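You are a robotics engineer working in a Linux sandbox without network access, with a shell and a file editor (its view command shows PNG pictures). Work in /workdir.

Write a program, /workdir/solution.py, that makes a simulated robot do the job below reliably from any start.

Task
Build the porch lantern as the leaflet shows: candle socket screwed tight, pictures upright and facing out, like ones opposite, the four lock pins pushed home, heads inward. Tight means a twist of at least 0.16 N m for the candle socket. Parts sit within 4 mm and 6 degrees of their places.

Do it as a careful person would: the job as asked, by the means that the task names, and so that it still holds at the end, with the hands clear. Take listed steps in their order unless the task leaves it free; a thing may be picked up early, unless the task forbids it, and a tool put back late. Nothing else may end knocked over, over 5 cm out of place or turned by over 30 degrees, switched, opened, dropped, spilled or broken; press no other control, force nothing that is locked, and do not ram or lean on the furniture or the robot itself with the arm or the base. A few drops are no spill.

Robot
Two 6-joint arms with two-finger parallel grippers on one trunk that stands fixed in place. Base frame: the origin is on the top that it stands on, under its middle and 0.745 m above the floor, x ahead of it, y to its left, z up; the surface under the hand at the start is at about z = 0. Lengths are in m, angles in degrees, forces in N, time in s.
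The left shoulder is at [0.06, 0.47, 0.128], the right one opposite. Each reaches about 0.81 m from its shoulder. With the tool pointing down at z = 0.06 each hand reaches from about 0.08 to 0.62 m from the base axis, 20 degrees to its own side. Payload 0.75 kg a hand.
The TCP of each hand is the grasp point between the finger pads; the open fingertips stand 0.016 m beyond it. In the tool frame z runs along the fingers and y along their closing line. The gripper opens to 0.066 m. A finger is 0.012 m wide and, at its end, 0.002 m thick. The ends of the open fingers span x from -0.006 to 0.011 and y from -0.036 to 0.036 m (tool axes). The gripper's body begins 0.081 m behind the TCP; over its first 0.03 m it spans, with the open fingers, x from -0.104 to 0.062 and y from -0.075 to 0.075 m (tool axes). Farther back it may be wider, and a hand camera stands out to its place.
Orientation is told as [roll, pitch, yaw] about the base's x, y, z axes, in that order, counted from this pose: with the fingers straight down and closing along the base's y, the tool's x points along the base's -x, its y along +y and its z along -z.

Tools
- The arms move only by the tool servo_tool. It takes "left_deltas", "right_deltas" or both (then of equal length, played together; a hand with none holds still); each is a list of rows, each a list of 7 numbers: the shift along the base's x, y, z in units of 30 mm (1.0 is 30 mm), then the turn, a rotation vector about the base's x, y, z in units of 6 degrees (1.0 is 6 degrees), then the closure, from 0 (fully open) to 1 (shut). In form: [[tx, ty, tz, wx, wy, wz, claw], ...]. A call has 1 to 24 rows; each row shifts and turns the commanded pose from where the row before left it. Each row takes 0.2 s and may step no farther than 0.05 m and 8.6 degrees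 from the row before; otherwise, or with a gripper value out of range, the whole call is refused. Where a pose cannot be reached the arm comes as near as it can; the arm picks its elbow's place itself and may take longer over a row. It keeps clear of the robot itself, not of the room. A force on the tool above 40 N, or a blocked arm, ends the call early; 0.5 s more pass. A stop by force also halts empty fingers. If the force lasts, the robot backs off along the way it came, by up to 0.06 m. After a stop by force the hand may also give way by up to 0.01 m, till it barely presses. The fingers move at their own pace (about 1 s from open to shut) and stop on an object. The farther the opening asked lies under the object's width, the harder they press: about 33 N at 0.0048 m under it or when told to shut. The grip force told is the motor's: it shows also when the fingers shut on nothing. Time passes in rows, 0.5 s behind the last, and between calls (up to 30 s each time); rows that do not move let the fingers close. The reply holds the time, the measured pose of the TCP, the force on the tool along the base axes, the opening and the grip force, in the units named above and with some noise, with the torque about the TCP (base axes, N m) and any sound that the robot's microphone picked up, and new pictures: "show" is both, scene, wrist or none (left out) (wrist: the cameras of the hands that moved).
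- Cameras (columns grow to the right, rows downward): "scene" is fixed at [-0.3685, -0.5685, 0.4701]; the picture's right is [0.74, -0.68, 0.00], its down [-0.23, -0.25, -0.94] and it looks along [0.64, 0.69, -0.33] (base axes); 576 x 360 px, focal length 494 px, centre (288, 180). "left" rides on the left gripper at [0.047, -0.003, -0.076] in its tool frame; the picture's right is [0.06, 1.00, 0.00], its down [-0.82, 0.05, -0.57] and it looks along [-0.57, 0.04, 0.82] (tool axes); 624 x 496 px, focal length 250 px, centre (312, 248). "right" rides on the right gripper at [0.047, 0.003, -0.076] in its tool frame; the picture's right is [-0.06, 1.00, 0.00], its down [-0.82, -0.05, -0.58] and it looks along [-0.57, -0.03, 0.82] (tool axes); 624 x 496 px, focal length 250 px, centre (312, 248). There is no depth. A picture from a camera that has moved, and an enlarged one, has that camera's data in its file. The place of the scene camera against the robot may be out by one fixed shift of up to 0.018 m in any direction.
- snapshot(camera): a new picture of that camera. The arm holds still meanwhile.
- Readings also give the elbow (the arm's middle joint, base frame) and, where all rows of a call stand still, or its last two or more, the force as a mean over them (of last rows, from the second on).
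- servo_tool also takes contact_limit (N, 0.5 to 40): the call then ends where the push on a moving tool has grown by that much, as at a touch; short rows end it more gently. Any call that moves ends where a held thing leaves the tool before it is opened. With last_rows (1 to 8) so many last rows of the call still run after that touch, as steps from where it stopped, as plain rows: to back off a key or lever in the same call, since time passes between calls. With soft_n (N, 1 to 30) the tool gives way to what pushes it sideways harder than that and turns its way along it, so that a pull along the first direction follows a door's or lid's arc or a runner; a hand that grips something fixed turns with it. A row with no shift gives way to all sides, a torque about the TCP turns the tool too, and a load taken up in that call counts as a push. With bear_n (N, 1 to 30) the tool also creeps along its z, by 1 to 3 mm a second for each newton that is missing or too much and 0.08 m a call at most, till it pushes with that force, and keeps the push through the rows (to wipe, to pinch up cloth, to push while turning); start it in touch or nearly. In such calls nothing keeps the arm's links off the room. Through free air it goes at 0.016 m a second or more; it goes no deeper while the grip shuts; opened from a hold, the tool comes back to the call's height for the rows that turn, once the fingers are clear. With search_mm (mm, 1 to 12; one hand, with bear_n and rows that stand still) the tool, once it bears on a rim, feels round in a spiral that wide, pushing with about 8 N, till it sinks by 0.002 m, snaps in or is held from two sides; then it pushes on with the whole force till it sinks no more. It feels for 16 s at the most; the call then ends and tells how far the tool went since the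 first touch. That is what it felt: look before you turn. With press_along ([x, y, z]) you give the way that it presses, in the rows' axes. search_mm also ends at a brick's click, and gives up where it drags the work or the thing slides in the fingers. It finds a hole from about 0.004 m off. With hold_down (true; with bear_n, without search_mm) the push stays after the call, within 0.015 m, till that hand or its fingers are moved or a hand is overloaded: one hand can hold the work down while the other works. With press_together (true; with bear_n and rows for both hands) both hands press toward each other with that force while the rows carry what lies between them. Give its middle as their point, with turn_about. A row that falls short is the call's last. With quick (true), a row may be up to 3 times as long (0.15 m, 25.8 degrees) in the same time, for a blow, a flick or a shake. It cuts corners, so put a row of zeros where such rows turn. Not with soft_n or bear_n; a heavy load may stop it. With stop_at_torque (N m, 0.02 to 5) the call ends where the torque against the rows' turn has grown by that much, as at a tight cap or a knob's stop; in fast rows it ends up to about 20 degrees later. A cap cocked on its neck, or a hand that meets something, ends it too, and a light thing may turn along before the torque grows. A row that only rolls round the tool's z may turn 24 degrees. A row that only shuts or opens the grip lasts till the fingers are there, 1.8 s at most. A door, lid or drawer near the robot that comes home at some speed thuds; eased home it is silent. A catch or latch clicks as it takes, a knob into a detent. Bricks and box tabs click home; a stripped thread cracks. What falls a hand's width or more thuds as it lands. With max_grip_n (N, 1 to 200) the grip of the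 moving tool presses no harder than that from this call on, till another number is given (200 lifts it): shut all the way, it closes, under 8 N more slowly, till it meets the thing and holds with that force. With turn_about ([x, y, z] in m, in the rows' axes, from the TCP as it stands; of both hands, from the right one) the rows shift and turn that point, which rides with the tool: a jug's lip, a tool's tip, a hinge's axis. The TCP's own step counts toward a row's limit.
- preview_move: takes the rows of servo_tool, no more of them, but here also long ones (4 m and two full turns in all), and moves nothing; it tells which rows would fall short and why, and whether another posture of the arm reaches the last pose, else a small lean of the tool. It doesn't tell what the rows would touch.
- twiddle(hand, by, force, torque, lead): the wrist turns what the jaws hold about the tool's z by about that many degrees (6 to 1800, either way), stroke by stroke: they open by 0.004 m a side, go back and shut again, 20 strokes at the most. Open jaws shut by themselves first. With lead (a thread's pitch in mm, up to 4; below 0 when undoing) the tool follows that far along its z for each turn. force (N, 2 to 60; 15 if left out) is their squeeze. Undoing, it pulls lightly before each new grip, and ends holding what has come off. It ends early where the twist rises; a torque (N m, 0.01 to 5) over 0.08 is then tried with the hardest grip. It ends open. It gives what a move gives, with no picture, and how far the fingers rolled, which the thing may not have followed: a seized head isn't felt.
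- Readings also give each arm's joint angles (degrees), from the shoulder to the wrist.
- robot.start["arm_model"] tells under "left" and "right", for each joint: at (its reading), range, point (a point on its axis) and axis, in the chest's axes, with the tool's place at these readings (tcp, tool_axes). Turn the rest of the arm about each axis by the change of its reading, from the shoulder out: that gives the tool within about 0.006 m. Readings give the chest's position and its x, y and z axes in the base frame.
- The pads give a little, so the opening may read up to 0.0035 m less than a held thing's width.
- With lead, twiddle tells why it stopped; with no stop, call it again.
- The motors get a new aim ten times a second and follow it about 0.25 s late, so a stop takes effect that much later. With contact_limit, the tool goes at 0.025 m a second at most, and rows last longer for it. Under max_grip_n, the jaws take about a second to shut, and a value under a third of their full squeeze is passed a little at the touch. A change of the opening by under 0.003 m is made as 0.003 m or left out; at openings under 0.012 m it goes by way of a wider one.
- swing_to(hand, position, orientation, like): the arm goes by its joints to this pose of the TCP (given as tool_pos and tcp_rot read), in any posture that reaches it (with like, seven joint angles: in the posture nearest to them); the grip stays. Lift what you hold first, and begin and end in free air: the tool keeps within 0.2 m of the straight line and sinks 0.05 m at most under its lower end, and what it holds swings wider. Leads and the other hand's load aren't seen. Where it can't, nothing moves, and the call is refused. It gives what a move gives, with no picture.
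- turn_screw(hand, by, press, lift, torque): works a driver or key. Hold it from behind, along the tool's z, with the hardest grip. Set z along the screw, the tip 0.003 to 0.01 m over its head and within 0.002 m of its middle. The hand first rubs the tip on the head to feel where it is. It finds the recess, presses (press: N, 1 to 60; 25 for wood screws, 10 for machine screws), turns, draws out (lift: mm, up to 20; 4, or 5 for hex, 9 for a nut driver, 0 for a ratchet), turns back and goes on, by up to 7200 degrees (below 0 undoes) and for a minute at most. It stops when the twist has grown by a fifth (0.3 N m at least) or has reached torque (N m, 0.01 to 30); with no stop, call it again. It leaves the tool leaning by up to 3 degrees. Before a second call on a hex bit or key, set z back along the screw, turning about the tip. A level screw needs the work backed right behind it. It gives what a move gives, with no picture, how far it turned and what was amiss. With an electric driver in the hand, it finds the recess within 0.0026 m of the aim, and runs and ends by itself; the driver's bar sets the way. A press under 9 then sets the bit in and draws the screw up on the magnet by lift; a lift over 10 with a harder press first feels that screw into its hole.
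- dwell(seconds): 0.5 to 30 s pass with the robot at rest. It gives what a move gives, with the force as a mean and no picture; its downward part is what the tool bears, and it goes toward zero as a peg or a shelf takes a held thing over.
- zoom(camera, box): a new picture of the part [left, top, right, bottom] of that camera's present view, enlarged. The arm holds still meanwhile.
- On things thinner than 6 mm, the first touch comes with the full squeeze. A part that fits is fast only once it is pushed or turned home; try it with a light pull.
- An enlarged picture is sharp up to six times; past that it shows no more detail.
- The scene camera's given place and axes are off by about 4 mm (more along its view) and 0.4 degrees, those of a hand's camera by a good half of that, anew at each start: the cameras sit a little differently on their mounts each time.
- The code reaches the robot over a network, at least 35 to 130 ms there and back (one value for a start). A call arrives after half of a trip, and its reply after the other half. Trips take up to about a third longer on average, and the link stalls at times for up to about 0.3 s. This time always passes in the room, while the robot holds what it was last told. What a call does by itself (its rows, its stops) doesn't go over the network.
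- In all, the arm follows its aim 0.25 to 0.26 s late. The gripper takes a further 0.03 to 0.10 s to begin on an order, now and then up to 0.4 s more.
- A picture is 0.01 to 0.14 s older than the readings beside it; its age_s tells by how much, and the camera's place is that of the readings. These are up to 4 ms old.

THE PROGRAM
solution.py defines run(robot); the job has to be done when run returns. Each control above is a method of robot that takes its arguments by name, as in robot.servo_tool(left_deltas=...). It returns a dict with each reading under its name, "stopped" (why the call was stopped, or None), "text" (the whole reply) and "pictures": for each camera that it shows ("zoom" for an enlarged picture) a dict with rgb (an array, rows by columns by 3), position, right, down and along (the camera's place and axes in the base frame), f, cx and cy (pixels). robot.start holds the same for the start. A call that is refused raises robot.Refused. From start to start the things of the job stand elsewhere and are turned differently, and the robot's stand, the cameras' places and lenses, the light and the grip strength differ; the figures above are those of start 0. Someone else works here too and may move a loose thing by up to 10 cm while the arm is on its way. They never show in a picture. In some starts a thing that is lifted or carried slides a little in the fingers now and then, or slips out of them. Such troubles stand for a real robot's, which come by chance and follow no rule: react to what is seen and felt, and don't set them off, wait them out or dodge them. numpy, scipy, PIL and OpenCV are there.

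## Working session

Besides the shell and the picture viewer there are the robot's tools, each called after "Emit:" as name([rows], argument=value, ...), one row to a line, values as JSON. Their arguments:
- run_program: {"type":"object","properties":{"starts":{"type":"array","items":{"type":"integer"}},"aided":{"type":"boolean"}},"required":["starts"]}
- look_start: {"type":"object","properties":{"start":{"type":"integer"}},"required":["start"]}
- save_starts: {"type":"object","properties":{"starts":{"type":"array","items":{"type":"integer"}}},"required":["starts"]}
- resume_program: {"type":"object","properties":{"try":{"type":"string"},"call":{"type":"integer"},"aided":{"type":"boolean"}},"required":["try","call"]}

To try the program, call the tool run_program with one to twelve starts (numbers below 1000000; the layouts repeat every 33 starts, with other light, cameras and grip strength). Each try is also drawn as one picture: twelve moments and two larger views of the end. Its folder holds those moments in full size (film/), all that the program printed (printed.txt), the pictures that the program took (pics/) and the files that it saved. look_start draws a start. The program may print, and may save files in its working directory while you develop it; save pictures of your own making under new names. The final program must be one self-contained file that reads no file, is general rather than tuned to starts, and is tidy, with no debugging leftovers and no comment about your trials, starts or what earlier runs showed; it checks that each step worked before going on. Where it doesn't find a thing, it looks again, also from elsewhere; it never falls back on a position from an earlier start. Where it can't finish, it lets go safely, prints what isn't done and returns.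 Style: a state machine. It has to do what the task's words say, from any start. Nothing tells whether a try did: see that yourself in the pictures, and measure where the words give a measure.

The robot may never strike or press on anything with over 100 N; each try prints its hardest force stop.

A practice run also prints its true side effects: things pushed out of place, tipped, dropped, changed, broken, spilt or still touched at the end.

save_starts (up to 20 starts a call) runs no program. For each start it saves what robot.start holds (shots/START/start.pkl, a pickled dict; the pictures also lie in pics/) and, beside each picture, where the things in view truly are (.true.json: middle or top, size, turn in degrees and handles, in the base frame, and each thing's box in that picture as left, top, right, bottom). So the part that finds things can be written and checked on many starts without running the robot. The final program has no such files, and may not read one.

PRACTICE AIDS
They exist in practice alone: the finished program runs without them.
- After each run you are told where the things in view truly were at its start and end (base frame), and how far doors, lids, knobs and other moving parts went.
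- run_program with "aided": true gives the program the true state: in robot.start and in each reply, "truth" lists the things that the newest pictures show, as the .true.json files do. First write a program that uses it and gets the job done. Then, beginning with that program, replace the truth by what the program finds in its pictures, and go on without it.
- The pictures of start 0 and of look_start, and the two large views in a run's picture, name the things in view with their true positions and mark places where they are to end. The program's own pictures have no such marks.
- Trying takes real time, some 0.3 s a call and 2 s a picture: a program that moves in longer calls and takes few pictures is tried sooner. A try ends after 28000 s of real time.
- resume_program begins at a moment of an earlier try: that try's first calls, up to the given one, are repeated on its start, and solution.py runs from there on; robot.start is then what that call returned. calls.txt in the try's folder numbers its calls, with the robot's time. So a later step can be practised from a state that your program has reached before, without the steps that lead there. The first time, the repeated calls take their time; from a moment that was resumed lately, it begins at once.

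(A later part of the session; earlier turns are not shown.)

```bash
cd /workdir; ls runs | tail -15; d=$(ls -d runs/038*start0* | head -1); echo $d; ls $d | head -30; ls $d | wc -l; grep -n "" $d/log.txt | sed -n 1,140p | cut -c1-220
```

```text
036_start76
036_start98
037_start0
038_start0
038_start1
038_start13
038_start15
038_start19
038_start20
038_start25
038_start30
038_start4
038_start5
038_start6
038_start9
runs/038_start0
calls.txt
end.pkl
film
film.png
log.txt
moves.txt
o001.jpg
o002.jpg
o003.jpg
o004.jpg
o005.jpg
o006.jpg
o007.jpg
o008.jpg
o009.jpg
o010.jpg
o011.jpg
o012.jpg
o013.jpg
o014.jpg
o015.jpg
o016.jpg
o017.jpg
o018.jpg
o019.jpg
o020.jpg
o021.jpg
o022.jpg
o023.jpg
o024.jpg
226
1:[0 p0 0s] == calibrate real 0 cpu 1
2:[3 p0 7s]  mv r 26  at [ 267.  -371.   343.9] miss [-1.1  2.  -3.7] [-0.3  0.7 -0.1] F [2.6, 2.4, 5.9] Mz -0.01 w 66.0 eq [1.2, 0.2, 0.3, -0.7, 0.2, 1.2] sag [0.3, 0.1, 0.2, -0.3, 0.1, 0.3]
3:[5 p0 10s]  mv l 7  at [238.5 125.6 375.9] miss [ 2.  -6.  -8.6] [ 1.3  0.8 -0.1] F [-0.7, 1.6, -7.8] Mz 0.01 w 66.0 eq [-0.1, 1.7, -0.6, -0.0, 0.4, -0.1] sag [-0.1, 0.3, -0.3, -0.0, 0.2, -0.1]
4:[6 p0 11s]  mv l 1  at [238.8 126.1 376.4] miss [ 2.3 -5.5 -8.1] [ 1.   0.5 -0.2] F [7.3, -13.1, 13.2] Mz -0.05 w 66.0 eq [-0.1, 1.3, -0.1, 0.0, -0.1, 0.1] sag [-0.1, 0.6, -0.3, -0.0, 0.2, -0.0]
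5:[7 p1 11s] o001 left z1.0 
6:[7 p1 11s] left fit base 131 0.72 s1.3 6.5
7:[10 p1 22s]  mv l 37  at [118.1 303.6 282.5] miss [-0.4  0.9 -2.3] [-0.5  0.6 -0.3] F [0.3, -3.7, 4.4] Mz -0.26 w 66.0 eq [-0.5, -0.8, 0.6, -0.1, -0.2, -0.6] sag [-0.4, 0.3, -0.0, -0.0, 0.1, -0.3]
8:[11 p2 22s] left fit base 341 0.92 s1.7 6.0
9:[15 p2 37s]  mv l 51  at [387.5 366.9 298.5] miss [ 1.3  4.6 -7.2] [0.5 0.5 0.3] F [-9.6, -1.9, -4.2] Mz 0.23 w 66.0 eq [0.5, 0.4, 0.7, 0.7, -0.3, 0.7] sag [-0.1, 0.5, 0.3, 0.3, -0.1, -0.0]
10:[16 p2 38s]  mv l 1  at [386.8 364.2 302.1] miss [ 0.6  2.  -3.6] [0.1 0.5 0.1] F [-0.4, 0.1, -4.8] Mz 0.03 w 66.0 eq [0.3, 0.3, 0.3, 0.2, 0.0, 0.2] sag [0.0, 0.6, 0.4, 0.4, -0.1, 0.1]
11:[17 p3 38s] left fit base 368 0.68 s1.5 3.9
12:[20 p3 46s]  mv l 28  at [164.2 298.5 358.1] miss [-2.9  2.6  2.6] [-0.7 -0.  -0.4] F [2.9, -0.8, 5.4] Mz -0.08 w 66.0 eq [1.1, -0.8, -0.0, -1.4, 0.4, 1.1] sag [0.3, 0.3, 0.4, 0.1, 0.1, 0.4]
13:[21 p4 46s] left fit base 296 0.92 s0.9 0.7
14:[24 p4 56s]  mv l 33  at [390.4 164.  347.2] miss [-0.4 -1.9 -1.8] [0.4 0.5 0.1] F [-10.8, 4.6, -8.2] Mz 0.13 w 66.0 eq [-0.3, 0.6, -0.6, -0.0, 0.5, -0.6] sag [0.2, 0.6, 0.1, 0.0, 0.4, 0.1]
15:[25 p5 56s] left fit base 356 0.77 s1.4 0.7
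16:[28 p5 65s]  mv l 31  at [125.8  97.5 270.5] miss [-2.3 -0.9 -3.1] [ 0.5  0.6 -0.5] F [-1.5, -11.1, 3.5] Mz 0.18 w 66.0 eq [-0.0, 0.2, 0.0, -0.7, -0.2, 0.5] sag [0.2, 0.8, 0.1, -0.3, 0.3, 0.3]
17:[29 p6 65s] left fit base 327 0.90 s1.4 0.8
18:[32 p6 75s]  mv l 32  at [158.8 331.7 308.5] miss [-0.8  1.9  1.3] [-0.3 -0.9  0.3] F [1.3, -1.0, 5.7] Mz -0.01 w 66.0 eq [0.5, -0.8, 0.2, -0.1, -0.1, 0.4] sag [0.4, 0.5, 0.2, -0.3, 0.2, 0.5]
19:[33 p7 75s] left fit base 277 0.85 s1.6 2.0
20:[36 p7 83s]  mv l 14  at [268.2 370.7 347.5] miss [ 0.2  0.7 -3.2] [ 0.3 -0.   0.2] F [-1.9, 2.2, -6.3] Mz -0.02 w 66.0 eq [-0.1, -0.2, 0.7, 0.4, -0.4, -0.2] sag [0.4, 0.4, 0.5, -0.1, 0.0, 0.4]
21:[39 p7 91s]  mv r 29  at [315.8 -34.5 299.1] miss [-0.4  1.4 -6.5] [-0.7  0.6  0.2] F [-6.3, -10.1, -6.1] Mz -0.1 w 66.0 eq [0.1, 0.5, 0.4, 0.1, -0.0, -0.1] sag [0.3, 0.4, 0.4, -0.2, 0.1, 0.3]
22:[40 p7 92s]  mv r 1  at [319.  -34.3 299.3] miss [ 2.8  1.6 -6.3] [-0.3  0.3 -0.2] F [7.9, 11.0, 5.6] Mz 0.04 w 66.0 eq [-0.2, 0.5, 0.4, 0.1, -0.5, -0.0] sag [0.2, 0.6, 0.6, -0.2, 0.1, 0.3]
23:[41 p8 92s] right fit base 290 0.79 s2.6 37.1
24:[44 p8 102s]  mv r 36  at [ 107.8 -192.3  273.9] miss [ 0.1 -1.9  1.3] [0.3 0.7 0.2] F [-3.3, 5.4, 3.9] Mz -0.21 w 66.0 eq [-0.3, -0.7, 0.1, 0.7, -0.3, -0.4] sag [0.1, 0.3, 0.6, 0.1, -0.0, 0.0]
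25:[45 p9 102s] right fit base 290 0.93 s2.0 11.7
26:[47 p9 109s]  mv r 20  at [ 178.4 -153.8  401.2] miss [ 0.9  0.9 -0.8] [ 0.1  0.  -0.1] F [-1.6, -3.7, -4.5] Mz -0.05 w 66.0 eq [-0.1, 0.1, 0.1, 0.0, -0.2, 0.0] sag [0.0, 0.3, 0.7, 0.1, -0.2, 0.1]
27:[48 p10 109s] right fit base 328 0.93 s1.4 2.1
28:[50 p10 114s]  mv r 17  at [162.5 -27.2 368.7] miss [ 0.4  0.6 -1. ] [-0.4  0.1  0.2] F [0.2, -12.9, -10.6] Mz 0.06 w 66.0 eq [-0.1, 0.4, -0.6, 0.0, 0.4, -0.4] sag [-0.0, 0.6, 0.4, 0.1, 0.1, -0.2]
29:[51 p11 114s] right fit base 275 0.84 s1.6 2.1
30:[54 p11 124s]  mv r 33  at [ 180.6 -231.9  310.5] miss [ 0.3 -1.5  1.6] [ 0.6 -0.2 -0.1] F [-1.3, 4.9, 4.7] Mz -0.09 w 66.0 eq [-0.2, -0.5, 0.2, 0.1, -0.3, -0.0] sag [-0.1, 0.3, 0.5, 0.2, -0.1, -0.2]
31:[55 p12 124s] right fit base 290 0.91 s1.8 1.8
32:[58 p12 132s]  mv r 24  at [ 366.3 -193.8  297.9] miss [ 0.  -0.7 -3.6] [-0.5  0.1  0.1] F [-5.3, -2.6, -3.3] Mz -0.05 w 66.0 eq [0.0, 0.1, 0.4, -0.4, -0.1, -0.2] sag [-0.1, 0.4, 0.7, -0.0, -0.1, -0.3]
33:[59 p13 132s] right fit base 277 0.88 s1.1 0.6
34:[59 p13 132s] == survey real 221 cpu 14
35:[61 p13 137s]  mv r 15  at [ 226.6 -414.4  346.7] miss [1.1 1.  0.6] [-0.1 -0.3 -0.5] F [4.6, -0.1, 4.6] Mz -0.01 w 66.0 eq [0.6, 0.0, -0.1, -0.3, -0.4, 0.9] sag [0.2, 0.4, 0.6, -0.2, -0.3, 0.0]
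36:[62 p14 137s] o014 right z1.0 base 85 0.65 s0.6 0.9
37:[62 p14 137s] right fit leaflet 24 0.51 s4.7 BAD 49.3
38:[62 p14 137s] right fit leaflet 37 0.26 s1.6 BAD 8.5
39:[62 p14 137s] right fit postholder 136 0.57 s4.2 42.1
40:[62 p14 137s] right fit postholder 136 0.66 s1.3 7.1
41:[63 p15 137s] right fit panel0 130 0.95 s0.9 1.6
42:[64 p16 137s] right fit panel1 130 0.96 s1.9 8.4
43:[65 p17 137s] right fit panel2 90 0.93 s1.8 8.4
44:[66 p18 137s] right fit panel3 95 0.48 s1.6 6.8
45:[67 p19 137s] right fit panel3 129 0.92 s2.1 4.7
46:[67 p19 137s] right fit frame 52 0.62 s1.3 8.3
47:[67 p19 137s] right fit frame 60 0.55 s0.8 7.1
48:[68 p20 137s] right fit socket 182 0.29 s1.1 BAD 2.7
49:[69 p21 137s] right fit candle 83 0.69 s0.8 0.9
50:[70 p22 137s] right fit pin0 15 0.62 s3.1 4.7
51:[71 p23 137s] right fit pin1 43 0.81 s0.8 1.6
52:[72 p24 137s] right fit pin2 42 0.71 s3.9 6.6
53:[73 p25 137s] right fit pin3 48 0.73 s3.8 6.8
54:[75 p25 158s]  mv r 22  at [ 332.4 -170.3  343.8] miss [ 0.9  1.  -1.1] [-0.1  0.3 -0.2] F [-2.5, -3.5, -1.9] Mz 0.03 w 66.0 eq [-0.0, 0.4, -0.4, 0.1, 0.2, 0.2] sag [0.2, 0.6, 0.4, -0.1, -0.2, 0.1]
55:[76 p26 158s] o026 right z1.0 Gpanelholder 224 0.85 s2.0 0.9|Gpostholder 193 0.78 s3.3 1.4|base 102 0.80 s0.9 0.6|frame 51 0.80 s2.4 3.0|panelholder 52 0.90 s0.2 0.9|post0 39 0.95 s1.4 0.9|post1 23 0.56 s2.9 2.2|post2
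56:[78 p26 164s]  mv r 13  at [134.9 -46.1 316.2] miss [ 0.8 -0.4 -1.4] [-0.2  0.1  0.1] F [-0.8, -15.0, -10.5] Mz 0.01 w 66.0 eq [-0.1, -0.1, 0.5, 0.1, -0.2, -0.2] sag [0.1, 0.5, 0.7, -0.1, -0.3, 0.0]
57:[79 p27 164s] o027 right z1.0 Gpostholder 104 0.58 s1.9 0.4|base 167 0.75 s1.0 0.4|post0 51 0.56 s1.4 0.3|postholder 34 0.61 s1.1 0.4|pin0 12 0.00 s0.0 BAD 0.0
58:[82 p27 174s]  mv r 32  at [ 261.2 -366.3  359.9] miss [-4.  -2.1  3.8] [ 0.2 -0.2 -0.2] F [2.2, 2.5, 5.8] Mz -0.08 w 66.0 eq [-0.1, -0.7, -0.4, -0.0, 0.8, 0.2] sag [0.1, 0.2, 0.5, -0.1, -0.0, 0.1]
59:[84 p27 180s]  mv l 16  at [155.8 352.  393.2] miss [-1.   0.1 -0.7] [ 0.1 -0.1  0.1] F [-0.5, 3.1, -8.3] Mz -0.06 w 66.0 eq [-0.6, -0.2, 0.3, 0.3, -0.1, -0.5] sag [0.1, 0.3, 0.7, 0.0, -0.0, 0.2]
60:[85 p28 180s] o028 left z1.0 Gpostholder 229 0.55 s3.1 1.3|base 45 0.87 s0.4 0.1|frame 122 0.80 s2.0 2.1|post0 51 0.57 s1.6 0.4|post2 28 0.50 s2.4 BAD 1.8|post3 95 0.52 s2.4 0.7|postholder 34 0.70 s2.7 0.9|candle 48 0
61:[85 p28 180s] left fit leaflet 57 0.57 s3.3 35.4
62:[85 p28 180s] left fit leaflet 57 0.44 s3.3 BAD 35.8
63:[87 p28 186s]  mv l 14  at [297.  395.6 341.1] miss [ 1.3 -0.8 -0.3] [-0.2 -0.   0. ] F [0.7, -2.6, 5.5] Mz 0.09 w 66.0 eq [0.1, 0.2, -0.1, -0.2, -0.2, 0.0] sag [0.1, 0.4, 0.6, -0.1, -0.1, 0.2]
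64:[88 p29 186s] o029 left z1.0 Gpostholder 345 0.50 s3.7 1.6|base 41 0.90 s0.3 0.1|frame 145 0.80 s1.2 0.7|post0 62 0.62 s1.3 0.3|post2 83 0.52 s1.8 1.4|post3 120 0.48 s1.9 0.3|postholder 55 0.59 s2.2 0.5|pin1 25 0.63 s
65:[88 p29 186s] left fit leaflet 110 0.15 s1.2 BAD 7.0
66:[88 p29 186s] left fit leaflet 87 0.31 s3.2 BAD 34.5
67:[90 p29 191s]  mv l 8  at [338.4 344.  346.5] miss [-0.6 -0.6 -0.8] [-0.1  0.1  0.2] F [6.5, -4.8, 7.7] Mz 0.03 w 66.0 eq [-0.2, -0.0, 0.1, -0.0, -0.0, -0.4] sag [0.1, 0.4, 0.7, -0.1, -0.1, -0.0]
68:[91 p30 191s] o030 left z1.0 Gpostholder 172 0.54 s5.5 0.9|frame 152 0.89 s0.7 0.5|post1 66 0.51 s1.8 1.3|post2 55 0.58 s1.1 0.4|postholder 28 0.88 s1.8 0.5
69:[91 p30 191s] left fit leaflet 79 0.32 s2.5 BAD 23.4
70:[91 p30 191s] left fit leaflet 83 0.22 s1.8 BAD 16.9
71:[94 p30 201s]  mv l 15  at [388.6 226.9 281.6] miss [ 0.3 -0.9 -1.1] [0.1 0.  0.3] F [-9.5, 6.9, -8.1] Mz 0.01 w 66.0 eq [-0.1, 0.2, -0.0, 0.0, -0.1, -0.3] sag [0.0, 0.4, 0.7, -0.1, -0.2, -0.2]
72:[95 p31 201s] o031 left z1.0 Gpostholder 359 0.51 s0.8 0.3|base 81 0.72 s0.6 0.1|frame 34 0.57 s0.7 0.3|post0 86 0.58 s0.6 0.2|post1 88 0.34 s4.8 BAD 1.3|post2 66 0.70 s2.2 0.3|post3 63 0.61 s2.4 0.6|postholder 42 0.9
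73:[95 p31 201s] left fit leaflet 70 0.64 s3.0 22.9
74:[97 p31 209s]  mv l 21  at [265.5 374.9 351.5] miss [-3.   1.7  1.6] [ 0.  -0.4 -0.2] F [2.5, -2.8, 7.2] Mz 0.02 w 66.0 eq [0.1, -0.7, 0.1, -0.0, 0.3, 0.3] sag [0.1, 0.1, 0.7, -0.1, -0.0, -0.0]
75:[99 p31 214s]  mv r 15  at [ 266.6 -416.7  390.8] miss [ 0.9 -0.5  0.1] [ 0.  -0.   0.2] F [-4.5, 0.4, -8.2] Mz -0.2 w 66.0 eq [-0.2, 0.2, -0.2, 0.1, 0.1, -0.3] sag [-0.0, 0.3, 0.4, -0.1, 0.0, -0.0]
76:[100 p32 214s] o032 right z1.0 Gpanelholder 255 0.77 s1.0 0.8|Gpostholder 209 0.62 s1.6 0.7|base 76 0.68 s0.8 0.9|frame 42 0.69 s0.4 0.2|panelholder 75 0.57 s1.1 0.5|post0 52 0.72 s1.0 0.5|post1 38 0.33 s1.4 BAD 0.3|p
77:[103 p32 224s]  mv r 26  at [ 151.5 -118.4  350.8] miss [ 0.1  1.7 -3.1] [-0.4  0.2 -0. ] F [-3.1, -10.1, -8.4] Mz -0.01 w 66.0 eq [0.1, 0.3, 0.2, -0.0, -0.2, 0.1] sag [0.0, 0.5, 0.5, -0.1, -0.1, 0.0]
78:[104 p33 224s] o033 right z1.0 Gpanelholder 96 0.59 s1.4 0.8|base 115 0.77 s1.3 1.1|panelholder 61 0.59 s1.9 0.2|panel2 24 0.67 s0.5 0.1|panel3 11 0.59 s0.3 BAD 0.1|pin0 29 0.00 s0.2 BAD 0.8|pin1 11 0.58 s1.1 BAD 0.4|
79:[107 p33 233s]  mv r 25  at [ 263.9 -364.6  358.2] miss [-1.2 -1.1  2.5] [ 0.  -0.5  0.1] F [2.1, 1.8, 4.4] Mz 0.0 w 66.0 eq [-0.1, -0.3, -0.2, -0.0, 0.1, -0.3] sag [-0.0, 0.3, 0.4, -0.1, 0.0, -0.1]
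80:[110 p33 240s]  mv l 13  at [114.9 417.5 320.5] miss [-1.6  0.4  1.6] [-0.4 -0.6 -0.1] F [2.5, 0.0, 5.4] Mz -0.06 w 66.0 eq [-0.6, -0.5, -0.2, 0.1, -0.1, -0.5] sag [-0.2, -0.1, 0.6, -0.0, -0.0, -0.3]
81:[111 p34 240s] o034 left z1.0 frame 167 0.87 s0.7 0.5|pin2 24 0.69 s0.4 0.1
82:[114 p34 250s]  mv l 27  at [346.4 643.2 304. ] miss [-1.9  2.  -3.9] [-0.4  0.6 -0.1] F [-0.2, -1.7, 2.0] Mz -0.03 w 66.0 eq [0.7, 0.3, 0.2, -0.5, 0.4, 0.9] sag [0.1, 0.0, 0.7, -0.3, 0.2, 0.0]
83:[115 p35 250s] o035 left z1.0 
84:[117 p35 256s]  mv l 22  at [269.5 374.2 352.5] miss [0.9 1.  2.3] [ 0.1 -0.5  0.2] F [2.6, 0.5, -5.3] Mz 0.0 w 66.0 eq [0.1, -0.0, -0.3, 0.2, -0.1, 0.1] sag [0.1, 0.0, 0.6, -0.2, 0.1, 0.0]
85:[119 p35 260s]  mv r 11  at [ 291.9 -279.1  344.2] miss [-0.6 -0.2 -1.6] [-0.2  0.3 -0. ] F [-2.9, -3.3, -6.2] Mz 0.1 w 66.0 eq [0.1, 0.0, 0.2, -0.0, 0.1, 0.1] sag [0.0, 0.3, 0.5, -0.1, 0.1, -0.1]
86:[120 p36 260s] o036 right z1.0 Gpanelholder 243 0.84 s1.5 1.0|Gpostholder 78 0.58 s1.1 1.7|base 57 0.93 s1.1 1.4|panelholder 33 0.70 s1.2 0.5|post0 56 0.60 s0.9 0.2|panel0 34 0.93 s1.2 0.4|panel1 46 0.91 s1.5 0.6|pane
87:[122 p36 267s]  mv r 20  at [243.5 -49.8 337.4] miss [ 0.9  0.8 -3. ] [ 0.2  0.2 -0.2] F [-4.4, -13.5, -10.6] Mz -0.03 w 66.0 eq [-0.2, -0.2, 1.0, 0.3, -0.9, 0.2] sag [-0.1, 0.2, 0.8, 0.0, -0.2, 0.0]
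88:[123 p37 267s] o037 right z1.0 Gpanelholder 261 0.83 s2.0 0.9|Gpostholder 181 0.44 s1.7 BAD 0.8|base 146 0.79 s1.0 0.6|panelholder 52 0.81 s1.4 0.5|post0 72 0.60 s1.0 0.5|post1 67 0.18 s3.2 BAD 1.1|post3 13 0.80 s0.7 
89:[126 p37 276s]  mv r 28  at [ 263.5 -364.6  357.7] miss [-1.9 -1.2  2.1] [-0.  -0.2  0.2] F [2.4, 3.8, 6.2] Mz -0.09 w 66.0 eq [-0.2, -0.3, -0.3, 0.1, 0.5, -0.3] sag [-0.2, 0.1, 0.7, 0.1, 0.0, -0.2]
90:[129 p37 286s]  mv l 32  at [358.1 733.9 348.9] miss [ 1.3  2.6 -4.5] [-0.2  0.4  0.4] F [-10.1, -9.4, -11.3] Mz 0.08 w 66.0 eq [0.0, 0.4, 0.3, 0.2, -0.4, -0.1] sag [0.1, 0.2, 0.7, -0.0, -0.1, -0.0]
91:[130 p38 286s] o038 left z1.0 Gpanelholder 15 0.65 s0.4 0.6|Gpostholder 290 0.40 s1.7 BAD 1.0|frame 79 0.86 s1.1 1.3|post0 77 0.36 s1.1 BAD 0.6|post1 82 0.30 s2.4 BAD 0.4|post2 83 0.50 s1.5 0.6|post3 28 0.47 s1.2 BAD 
92:[132 p38 293s]  mv l 23  at [372.  340.9 384.9] miss [ 2.2 -2.8  0.6] [ 0.2  0.1 -0. ] F [9.3, -2.9, 9.9] Mz -0.08 w 66.0 eq [-0.4, 0.8, -1.0, 0.2, 0.3, -0.4] sag [-0.1, 0.5, 0.4, 0.1, 0.1, -0.2]
93:[133 p39 293s] o039 left z1.0 Gpanelholder 155 0.56 s1.2 0.3|Gpostholder 347 0.53 s1.0 0.3|base 86 0.72 s0.3 0.2|frame 42 0.66 s0.8 0.3|panelholder 45 0.62 s1.4 0.6|post0 77 0.55 s1.6 0.3|post1 72 0.21 s2.6 BAD 0.7|po
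94:[135 p39 300s]  mv l 17  at [266.2 374.5 352.6] miss [-2.5  1.2  2. ] [ 0.1 -0.5  0.1] F [3.6, -0.6, 7.0] Mz -0.03 w 66.0 eq [-0.4, -0.6, -0.0, 0.5, 0.2, -0.3] sag [-0.3, 0.2, 0.4, 0.3, 0.2, -0.4]
95:[138 p39 308s]  mv r 25  at [ 402.  -194.4  389.1] miss [ 0.6  1.4 -2.9] [-0.   0.3 -0. ] F [-6.4, -9.3, -11.0] Mz 0.13 w 66.0 eq [-0.0, 0.2, 0.2, 0.2, -0.1, 0.2] sag [-0.2, 0.2, 0.8, 0.2, -0.1, -0.1]
96:[139 p40 308s] o040 right z1.0 Gpanelholder 199 0.81 s1.3 1.0|panelholder 48 0.78 s1.5 1.7|panel0 27 0.88 s1.4 0.5|panel1 40 0.81 s1.1 0.2|panel2 40 0.85 s0.4 0.1|panel3 43 0.82 s0.9 0.2
97:[141 p40 313s]  mv r 11  at [ 223.5 -203.5  363.1] miss [ 0.9  2.5 -1.2] [-0.2  0.  -0.1] F [4.4, 8.5, 6.3] Mz 0.04 w 66.0 eq [0.1, 0.6, -0.4, -0.1, 0.0, 0.2] sag [-0.1, 0.5, 0.6, 0.2, -0.0, 0.0]
98:[142 p41 313s] o041 right z1.0 Gpanelholder 285 0.74 s0.9 0.4|base 67 0.74 s0.3 0.3|panelholder 88 0.64 s1.6 0.3|panel0 45 0.73 s0.7 0.2|panel1 43 0.90 s0.9 0.2|panel2 45 0.87 s0.6 0.1|panel3 40 0.85 s1.1 0.1|pin0 26 
99:[144 p41 320s]  mv r 21  at [ 263.1 -364.1  357.9] miss [-2.6 -0.9  2.3] [-0.1 -0.3  0. ] F [2.5, 2.6, 6.2] Mz -0.06 w 66.0 eq [0.3, -0.4, -0.2, -0.3, 0.3, 0.2] sag [0.0, 0.2, 0.5, -0.0, 0.1, 0.2]
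100:[147 p41 330s]  mv l 19  at [145.2 130.5 263.7] miss [ 1.1 -1.  -2.6] [0.3 0.1 0.1] F [-4.3, 8.2, -5.0] Mz 0.14 w 66.0 eq [0.1, 0.4, 0.1, 0.0, -0.1, 0.0] sag [-0.2, 0.4, 0.5, 0.3, 0.1, -0.4]
101:[148 p42 330s] o042 left z1.0 
102:[151 p42 342s]  mv l 19  at [356.8 276.5 325.2] miss [ 0.7 -0.8 -0.8] [-0.2  0.1 -0.3] F [-8.6, 6.6, -8.6] Mz -0.06 w 66.0 eq [0.1, 0.1, 0.0, -0.3, -0.2, 0.3] sag [-0.2, 0.5, 0.5, 0.2, 0.0, -0.2]
103:[152 p43 342s] o043 left z1.0 Gpostholder 308 0.57 s1.0 0.2|frame 137 0.85 s1.0 0.4|post0 66 0.65 s0.8 0.2|post1 73 0.14 s2.5 BAD 0.4|post2 58 0.64 s0.8 0.2|post3 38 0.69 s0.5 0.1|postholder 61 0.96 s1.0 0.2|pin2 27 
104:[152 p43 342s] left off [ 0.51  0.13 -0.56 -1.89 -0.61 -4.81] sh [-0.3  5.  -1.3 -0.1  0.1 -0. ] cam [-0.8  1.8 -0.4  0.  -0.1 -0.1]
105:[152 p43 342s] right off [-1.89 -0.09 -0.77  6.72 -1.03  2.07] sh [-0.  -4.7 -0.2  0.2  0.3 -0. ] cam [ 3.  -2.2 -1.7  0.1  0.  -0. ]
106:[152 p43 342s] base [329  34  21] 8; frame [382 452  22] 135; socket ???; candle [217 187  36] -0; postholder [408 254  16] 83; panelholder [ 317 -214   13] -73; leaflet [640 -21 132] -0; post0 [436 218 105] 82; post
107:[152 p43 342s] FAILED survey the socket was not found
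108:[152 p43 342s] == recover real 685 cpu 63
109:[154 p43 344s] == choose real 687 cpu 63
110:[154 p43 344s] TEST socket
111:[154 p43 344s] == seek real 687 cpu 63
112:[154 p43 344s] == choose real 687 cpu 63
113:[154 p43 344s] == survey real 687 cpu 63
114:[156 p43 350s]  mv l 20  at [267.1 374.3 353.3] miss [-1.7  0.9  2.7] [-0.3 -0.4 -0.1] F [2.9, -3.4, 6.4] Mz 0.06 w 66.0 eq [0.2, -0.4, -0.2, -0.2, 0.1, 0.2] sag [-0.1, 0.2, 0.4, 0.1, 0.1, -0.1]
115:[158 p43 356s]  mv r 18  at [ 124.2 -264.4  334.3] miss [ 0.3  1.6 -1. ] [ 0.1 -0.2  0. ] F [-1.0, -5.3, -7.0] Mz 0.04 w 66.0 eq [0.2, 0.1, 0.1, -0.2, -0.4, 0.1] sag [0.1, 0.3, 0.5, -0.1, -0.1, 0.2]
116:[159 p44 356s] o044 right z1.0 Gpanelholder 197 0.88 s1.1 0.6|Gpostholder 130 0.56 s0.7 0.6|base 32 0.72 s0.8 0.1|frame 57 0.81 s0.8 0.7|panelholder 68 0.79 s2.7 1.3|post2 59 0.55 s0.9 0.2|post3 52 0.53 s1.1 0.1|pane
117:[160 p45 356s] right fit pin0 75 0.81 s1.5 3.6
118:[162 p45 364s]  mv r 10  at [ 287.6 -194.7  382.7] miss [-0.7  1.6 -0.8] [-0.2  0.2  0.2] F [-3.9, -6.4, -6.6] Mz -0.02 w 66.0 eq [0.2, 0.3, -0.3, 0.1, 0.3, -0.1] sag [0.2, 0.5, 0.4, -0.1, 0.1, 0.2]
119:[163 p46 364s] o046 right z1.0 Gpanelholder 154 0.92 s1.1 0.4|Gpostholder 278 0.54 s0.5 0.3|base 98 0.82 s0.9 0.6|frame 61 0.89 s1.1 0.6|panelholder 15 0.89 s0.4 0.1|post0 48 0.55 s0.3 0.1|post1 35 0.28 s3.0 BAD 0.9|
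120:[165 p46 372s]  mv r 12  at [134.8 -16.7 315.5] miss [ 3.2  0.4 -0.7] [-0.  -0.  -0.2] F [-1.4, -11.0, -7.0] Mz -0.03 w 66.0 eq [-0.4, 0.2, -0.1, 0.0, -0.1, -0.2] sag [0.0, 0.5, 0.4, -0.0, 0.0, 0.1]
121:[166 p47 372s] o047 right z1.0 Gpostholder 251 0.47 s1.2 0.6|base 38 0.78 s0.4 0.3|frame 95 0.90 s0.5 0.4|post0 24 0.46 s0.5 BAD 0.1|post1 15 0.20 s2.9 BAD 1.0|post2 68 0.37 s1.2 BAD 0.3|post3 86 0.47 s0.7 BAD 0.1|po
122:[169 p47 380s]  mv r 26  at [ 263.1 -365.6  357.5] miss [-2.6 -2.   1.7] [-0.1 -0.4 -0.1] F [2.9, 2.4, 6.1] Mz -0.02 w 66.0 eq [0.1, -0.6, -0.0, -0.4, 0.3, 0.1] sag [0.1, 0.2, 0.4, -0.2, 0.2, 0.1]
123:[171 p47 386s]  mv l 17  at [298.2 509.1 324.9] miss [ 0.8 -0.2 -1.3] [ 0.  0. -0.] F [-7.2, -1.4, -9.0] Mz -0.04 w 66.0 eq [-0.1, 0.1, 0.2, -0.0, -0.3, -0.1] sag [-0.1, 0.3, 0.5, 0.1, -0.1, -0.1]
124:[172 p48 386s] o048 left z1.0 Gpanelholder 70 0.61 s0.6 0.4|Gpostholder 429 0.48 s1.4 0.4|base 51 0.74 s0.8 0.8|frame 126 0.76 s2.0 1.1|panelholder 28 0.57 s0.8 0.4|post0 90 0.62 s0.9 0.2|post1 100 0.30 s3.7 BAD 0.9|
125:[174 p48 392s]  mv l 16  at [488.1 503.5 368.8] miss [ 2.1 -0.2 -2.8] [-0.3  0.3  0. ] F [-11.1, 0.2, -9.1] Mz 0.06 w 66.0 eq [0.1, 0.4, -0.1, -0.3, -0.0, -0.1] sag [-0.1, 0.5, 0.4, -0.1, -0.1, -0.2]
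126:[175 p49 392s] o049 left z1.0 Gpostholder 250 0.52 s1.1 0.2|frame 104 0.69 s0.1 0.1|post0 16 0.74 s0.8 0.3|post1 55 0.40 s7.2 BAD 2.3|post2 96 0.57 s0.8 0.1|post3 27 0.60 s1.2 0.2|postholder 51 0.76 s1.4 0.2
127:[177 p49 398s]  mv l 15  at [294.3 696.2 351.1] miss [ 0.3  1.6 -1.9] [-0.2  0.4  0.1] F [7.9, 5.5, 5.5] Mz -0.06 w 66.0 eq [0.2, 0.4, -0.0, 0.1, 0.1, 0.1] sag [0.0, 0.7, 0.4, -0.1, -0.0, -0.1]
128:[178 p50 398s] o050 left z1.0 Gpostholder 151 0.30 s1.7 BAD 0.8|frame 113 0.84 s0.7 0.6|post0 25 0.36 s0.8 BAD 0.4|post1 107 0.27 s2.1 BAD 0.4|postholder 18 0.46 s0.5 BAD 0.1
129:[180 p50 404s]  mv l 20  at [412.3 300.5 304.5] miss [-1.3 -0.6 -3.6] [ 0.4  0.6 -0.1] F [-9.8, 3.5, -6.6] Mz -0.02 w 66.0 eq [-0.2, 0.1, 0.5, 0.1, 0.1, -0.1] sag [-0.1, 0.8, 0.7, 0.0, 0.0, -0.2]
130:[181 p51 404s] o051 left z1.0 Gpanelholder 180 0.60 s1.2 0.4|Gpostholder 380 0.54 s0.8 0.2|base 79 0.71 s0.5 0.3|frame 23 0.72 s1.3 0.5|panelholder 49 0.72 s1.1 0.4|post0 95 0.60 s1.1 0.2|post1 90 0.20 s2.3 BAD 0.8|p
131:[183 p51 411s]  mv l 19  at [266.2 373.7 355.4] miss [-2.7  0.7  4.8] [-0.1 -0.8 -0.2] F [2.3, -2.0, 6.7] Mz 0.0 w 66.0 eq [-0.3, -0.6, -0.4, 0.3, 0.2, -0.0] sag [-0.3, 0.5, 0.5, 0.1, 0.1, -0.2]
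132:[185 p51 416s]  mv r 10  at [ 169.7 -390.3  298.9] miss [ 0.5  1.2 -2. ] [ 0.4  0.  -0.1] F [1.2, -0.3, 2.1] Mz 0.03 w 66.0 eq [-0.2, -0.1, 0.4, 0.3, -0.6, 0.1] sag [0.0, 0.2, 0.6, -0.1, -0.1, 0.2]
133:[186 p52 416s] o052 right z1.0 Gpanelholder 112 0.71 s1.2 0.4|Gpostholder 78 0.61 s1.0 1.7|base 39 0.68 s0.6 0.5|frame 41 0.83 s1.1 0.7|panelholder 81 0.67 s1.3 0.5|post2 43 0.61 s1.6 0.6|post3 20 0.67 s0.2 0.0|panel
134:[188 p52 423s]  mv r 19  at [ 243.4 -141.4  380.1] miss [-0.5  0.5 -1.9] [-0.3  0.2  0.2] F [-4.2, -7.7, -8.2] Mz -0.04 w 66.0 eq [0.1, 0.1, 0.2, -0.0, 0.1, -0.1] sag [0.1, 0.3, 0.7, -0.1, -0.1, 0.1]
135:[189 p53 423s] o053 right z1.0 Gpanelholder 214 0.90 s1.7 0.2|Gpostholder 258 0.51 s1.0 0.5|base 121 0.81 s1.2 0.8|frame 15 0.95 s0.5 0.3|panelholder 25 0.90 s2.0 0.6|post0 59 0.55 s0.4 0.1|post1 51 0.24 s3.5 BAD 1.3
136:[191 p53 430s]  mv r 21  at [ 263.3 -364.6  356.7] miss [-2.  -1.   1.2] [-0.  -0.2  0.2] F [1.8, 3.1, 5.2] Mz -0.07 w 66.0 eq [-0.1, -0.4, 0.0, 0.1, 0.2, -0.2] sag [0.0, 0.1, 0.7, -0.0, 0.0, 0.0]
137:[193 p53 436s]  mv l 23  at [123.9 574.5 314.1] miss [1.3 0.2 1.6] [ 0.3 -0.4 -0.2] F [-0.1, -1.4, -5.0] Mz -0.07 w 66.0 eq [-0.3, 0.0, -0.4, -0.1, -0.1, -0.1] sag [-0.4, 0.5, 0.3, 0.1, 0.1, -0.2]
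138:[194 p54 436s] o054 left z1.0 pin2 33 0.66 s0.6 0.5
139:[197 p54 446s]  mv l 32  at [375.  232.9 326.7] miss [ 0.9  1.1 -0.9] [-0.   0.2 -0.1] F [-9.5, 8.0, -8.4] Mz 0.06 w 66.0 eq [0.3, 0.1, 0.1, -0.2, 0.0, 0.3] sag [-0.2, 0.5, 0.3, 0.0, 0.1, -0.1]
140:[198 p55 446s] o055 left z1.0 Gpanelholder 40 0.65 s0.6 0.8|Gpostholder 273 0.51 s0.8 0.4|base 102 0.77 s1.0 0.7|frame 178 0.85 s1.5 0.7|panelholder 34 0.61 s0.6 0.2|post0 49 0.65 s0.3 0.0|post1 73 0.29 s6.7 BAD 2.1|
```

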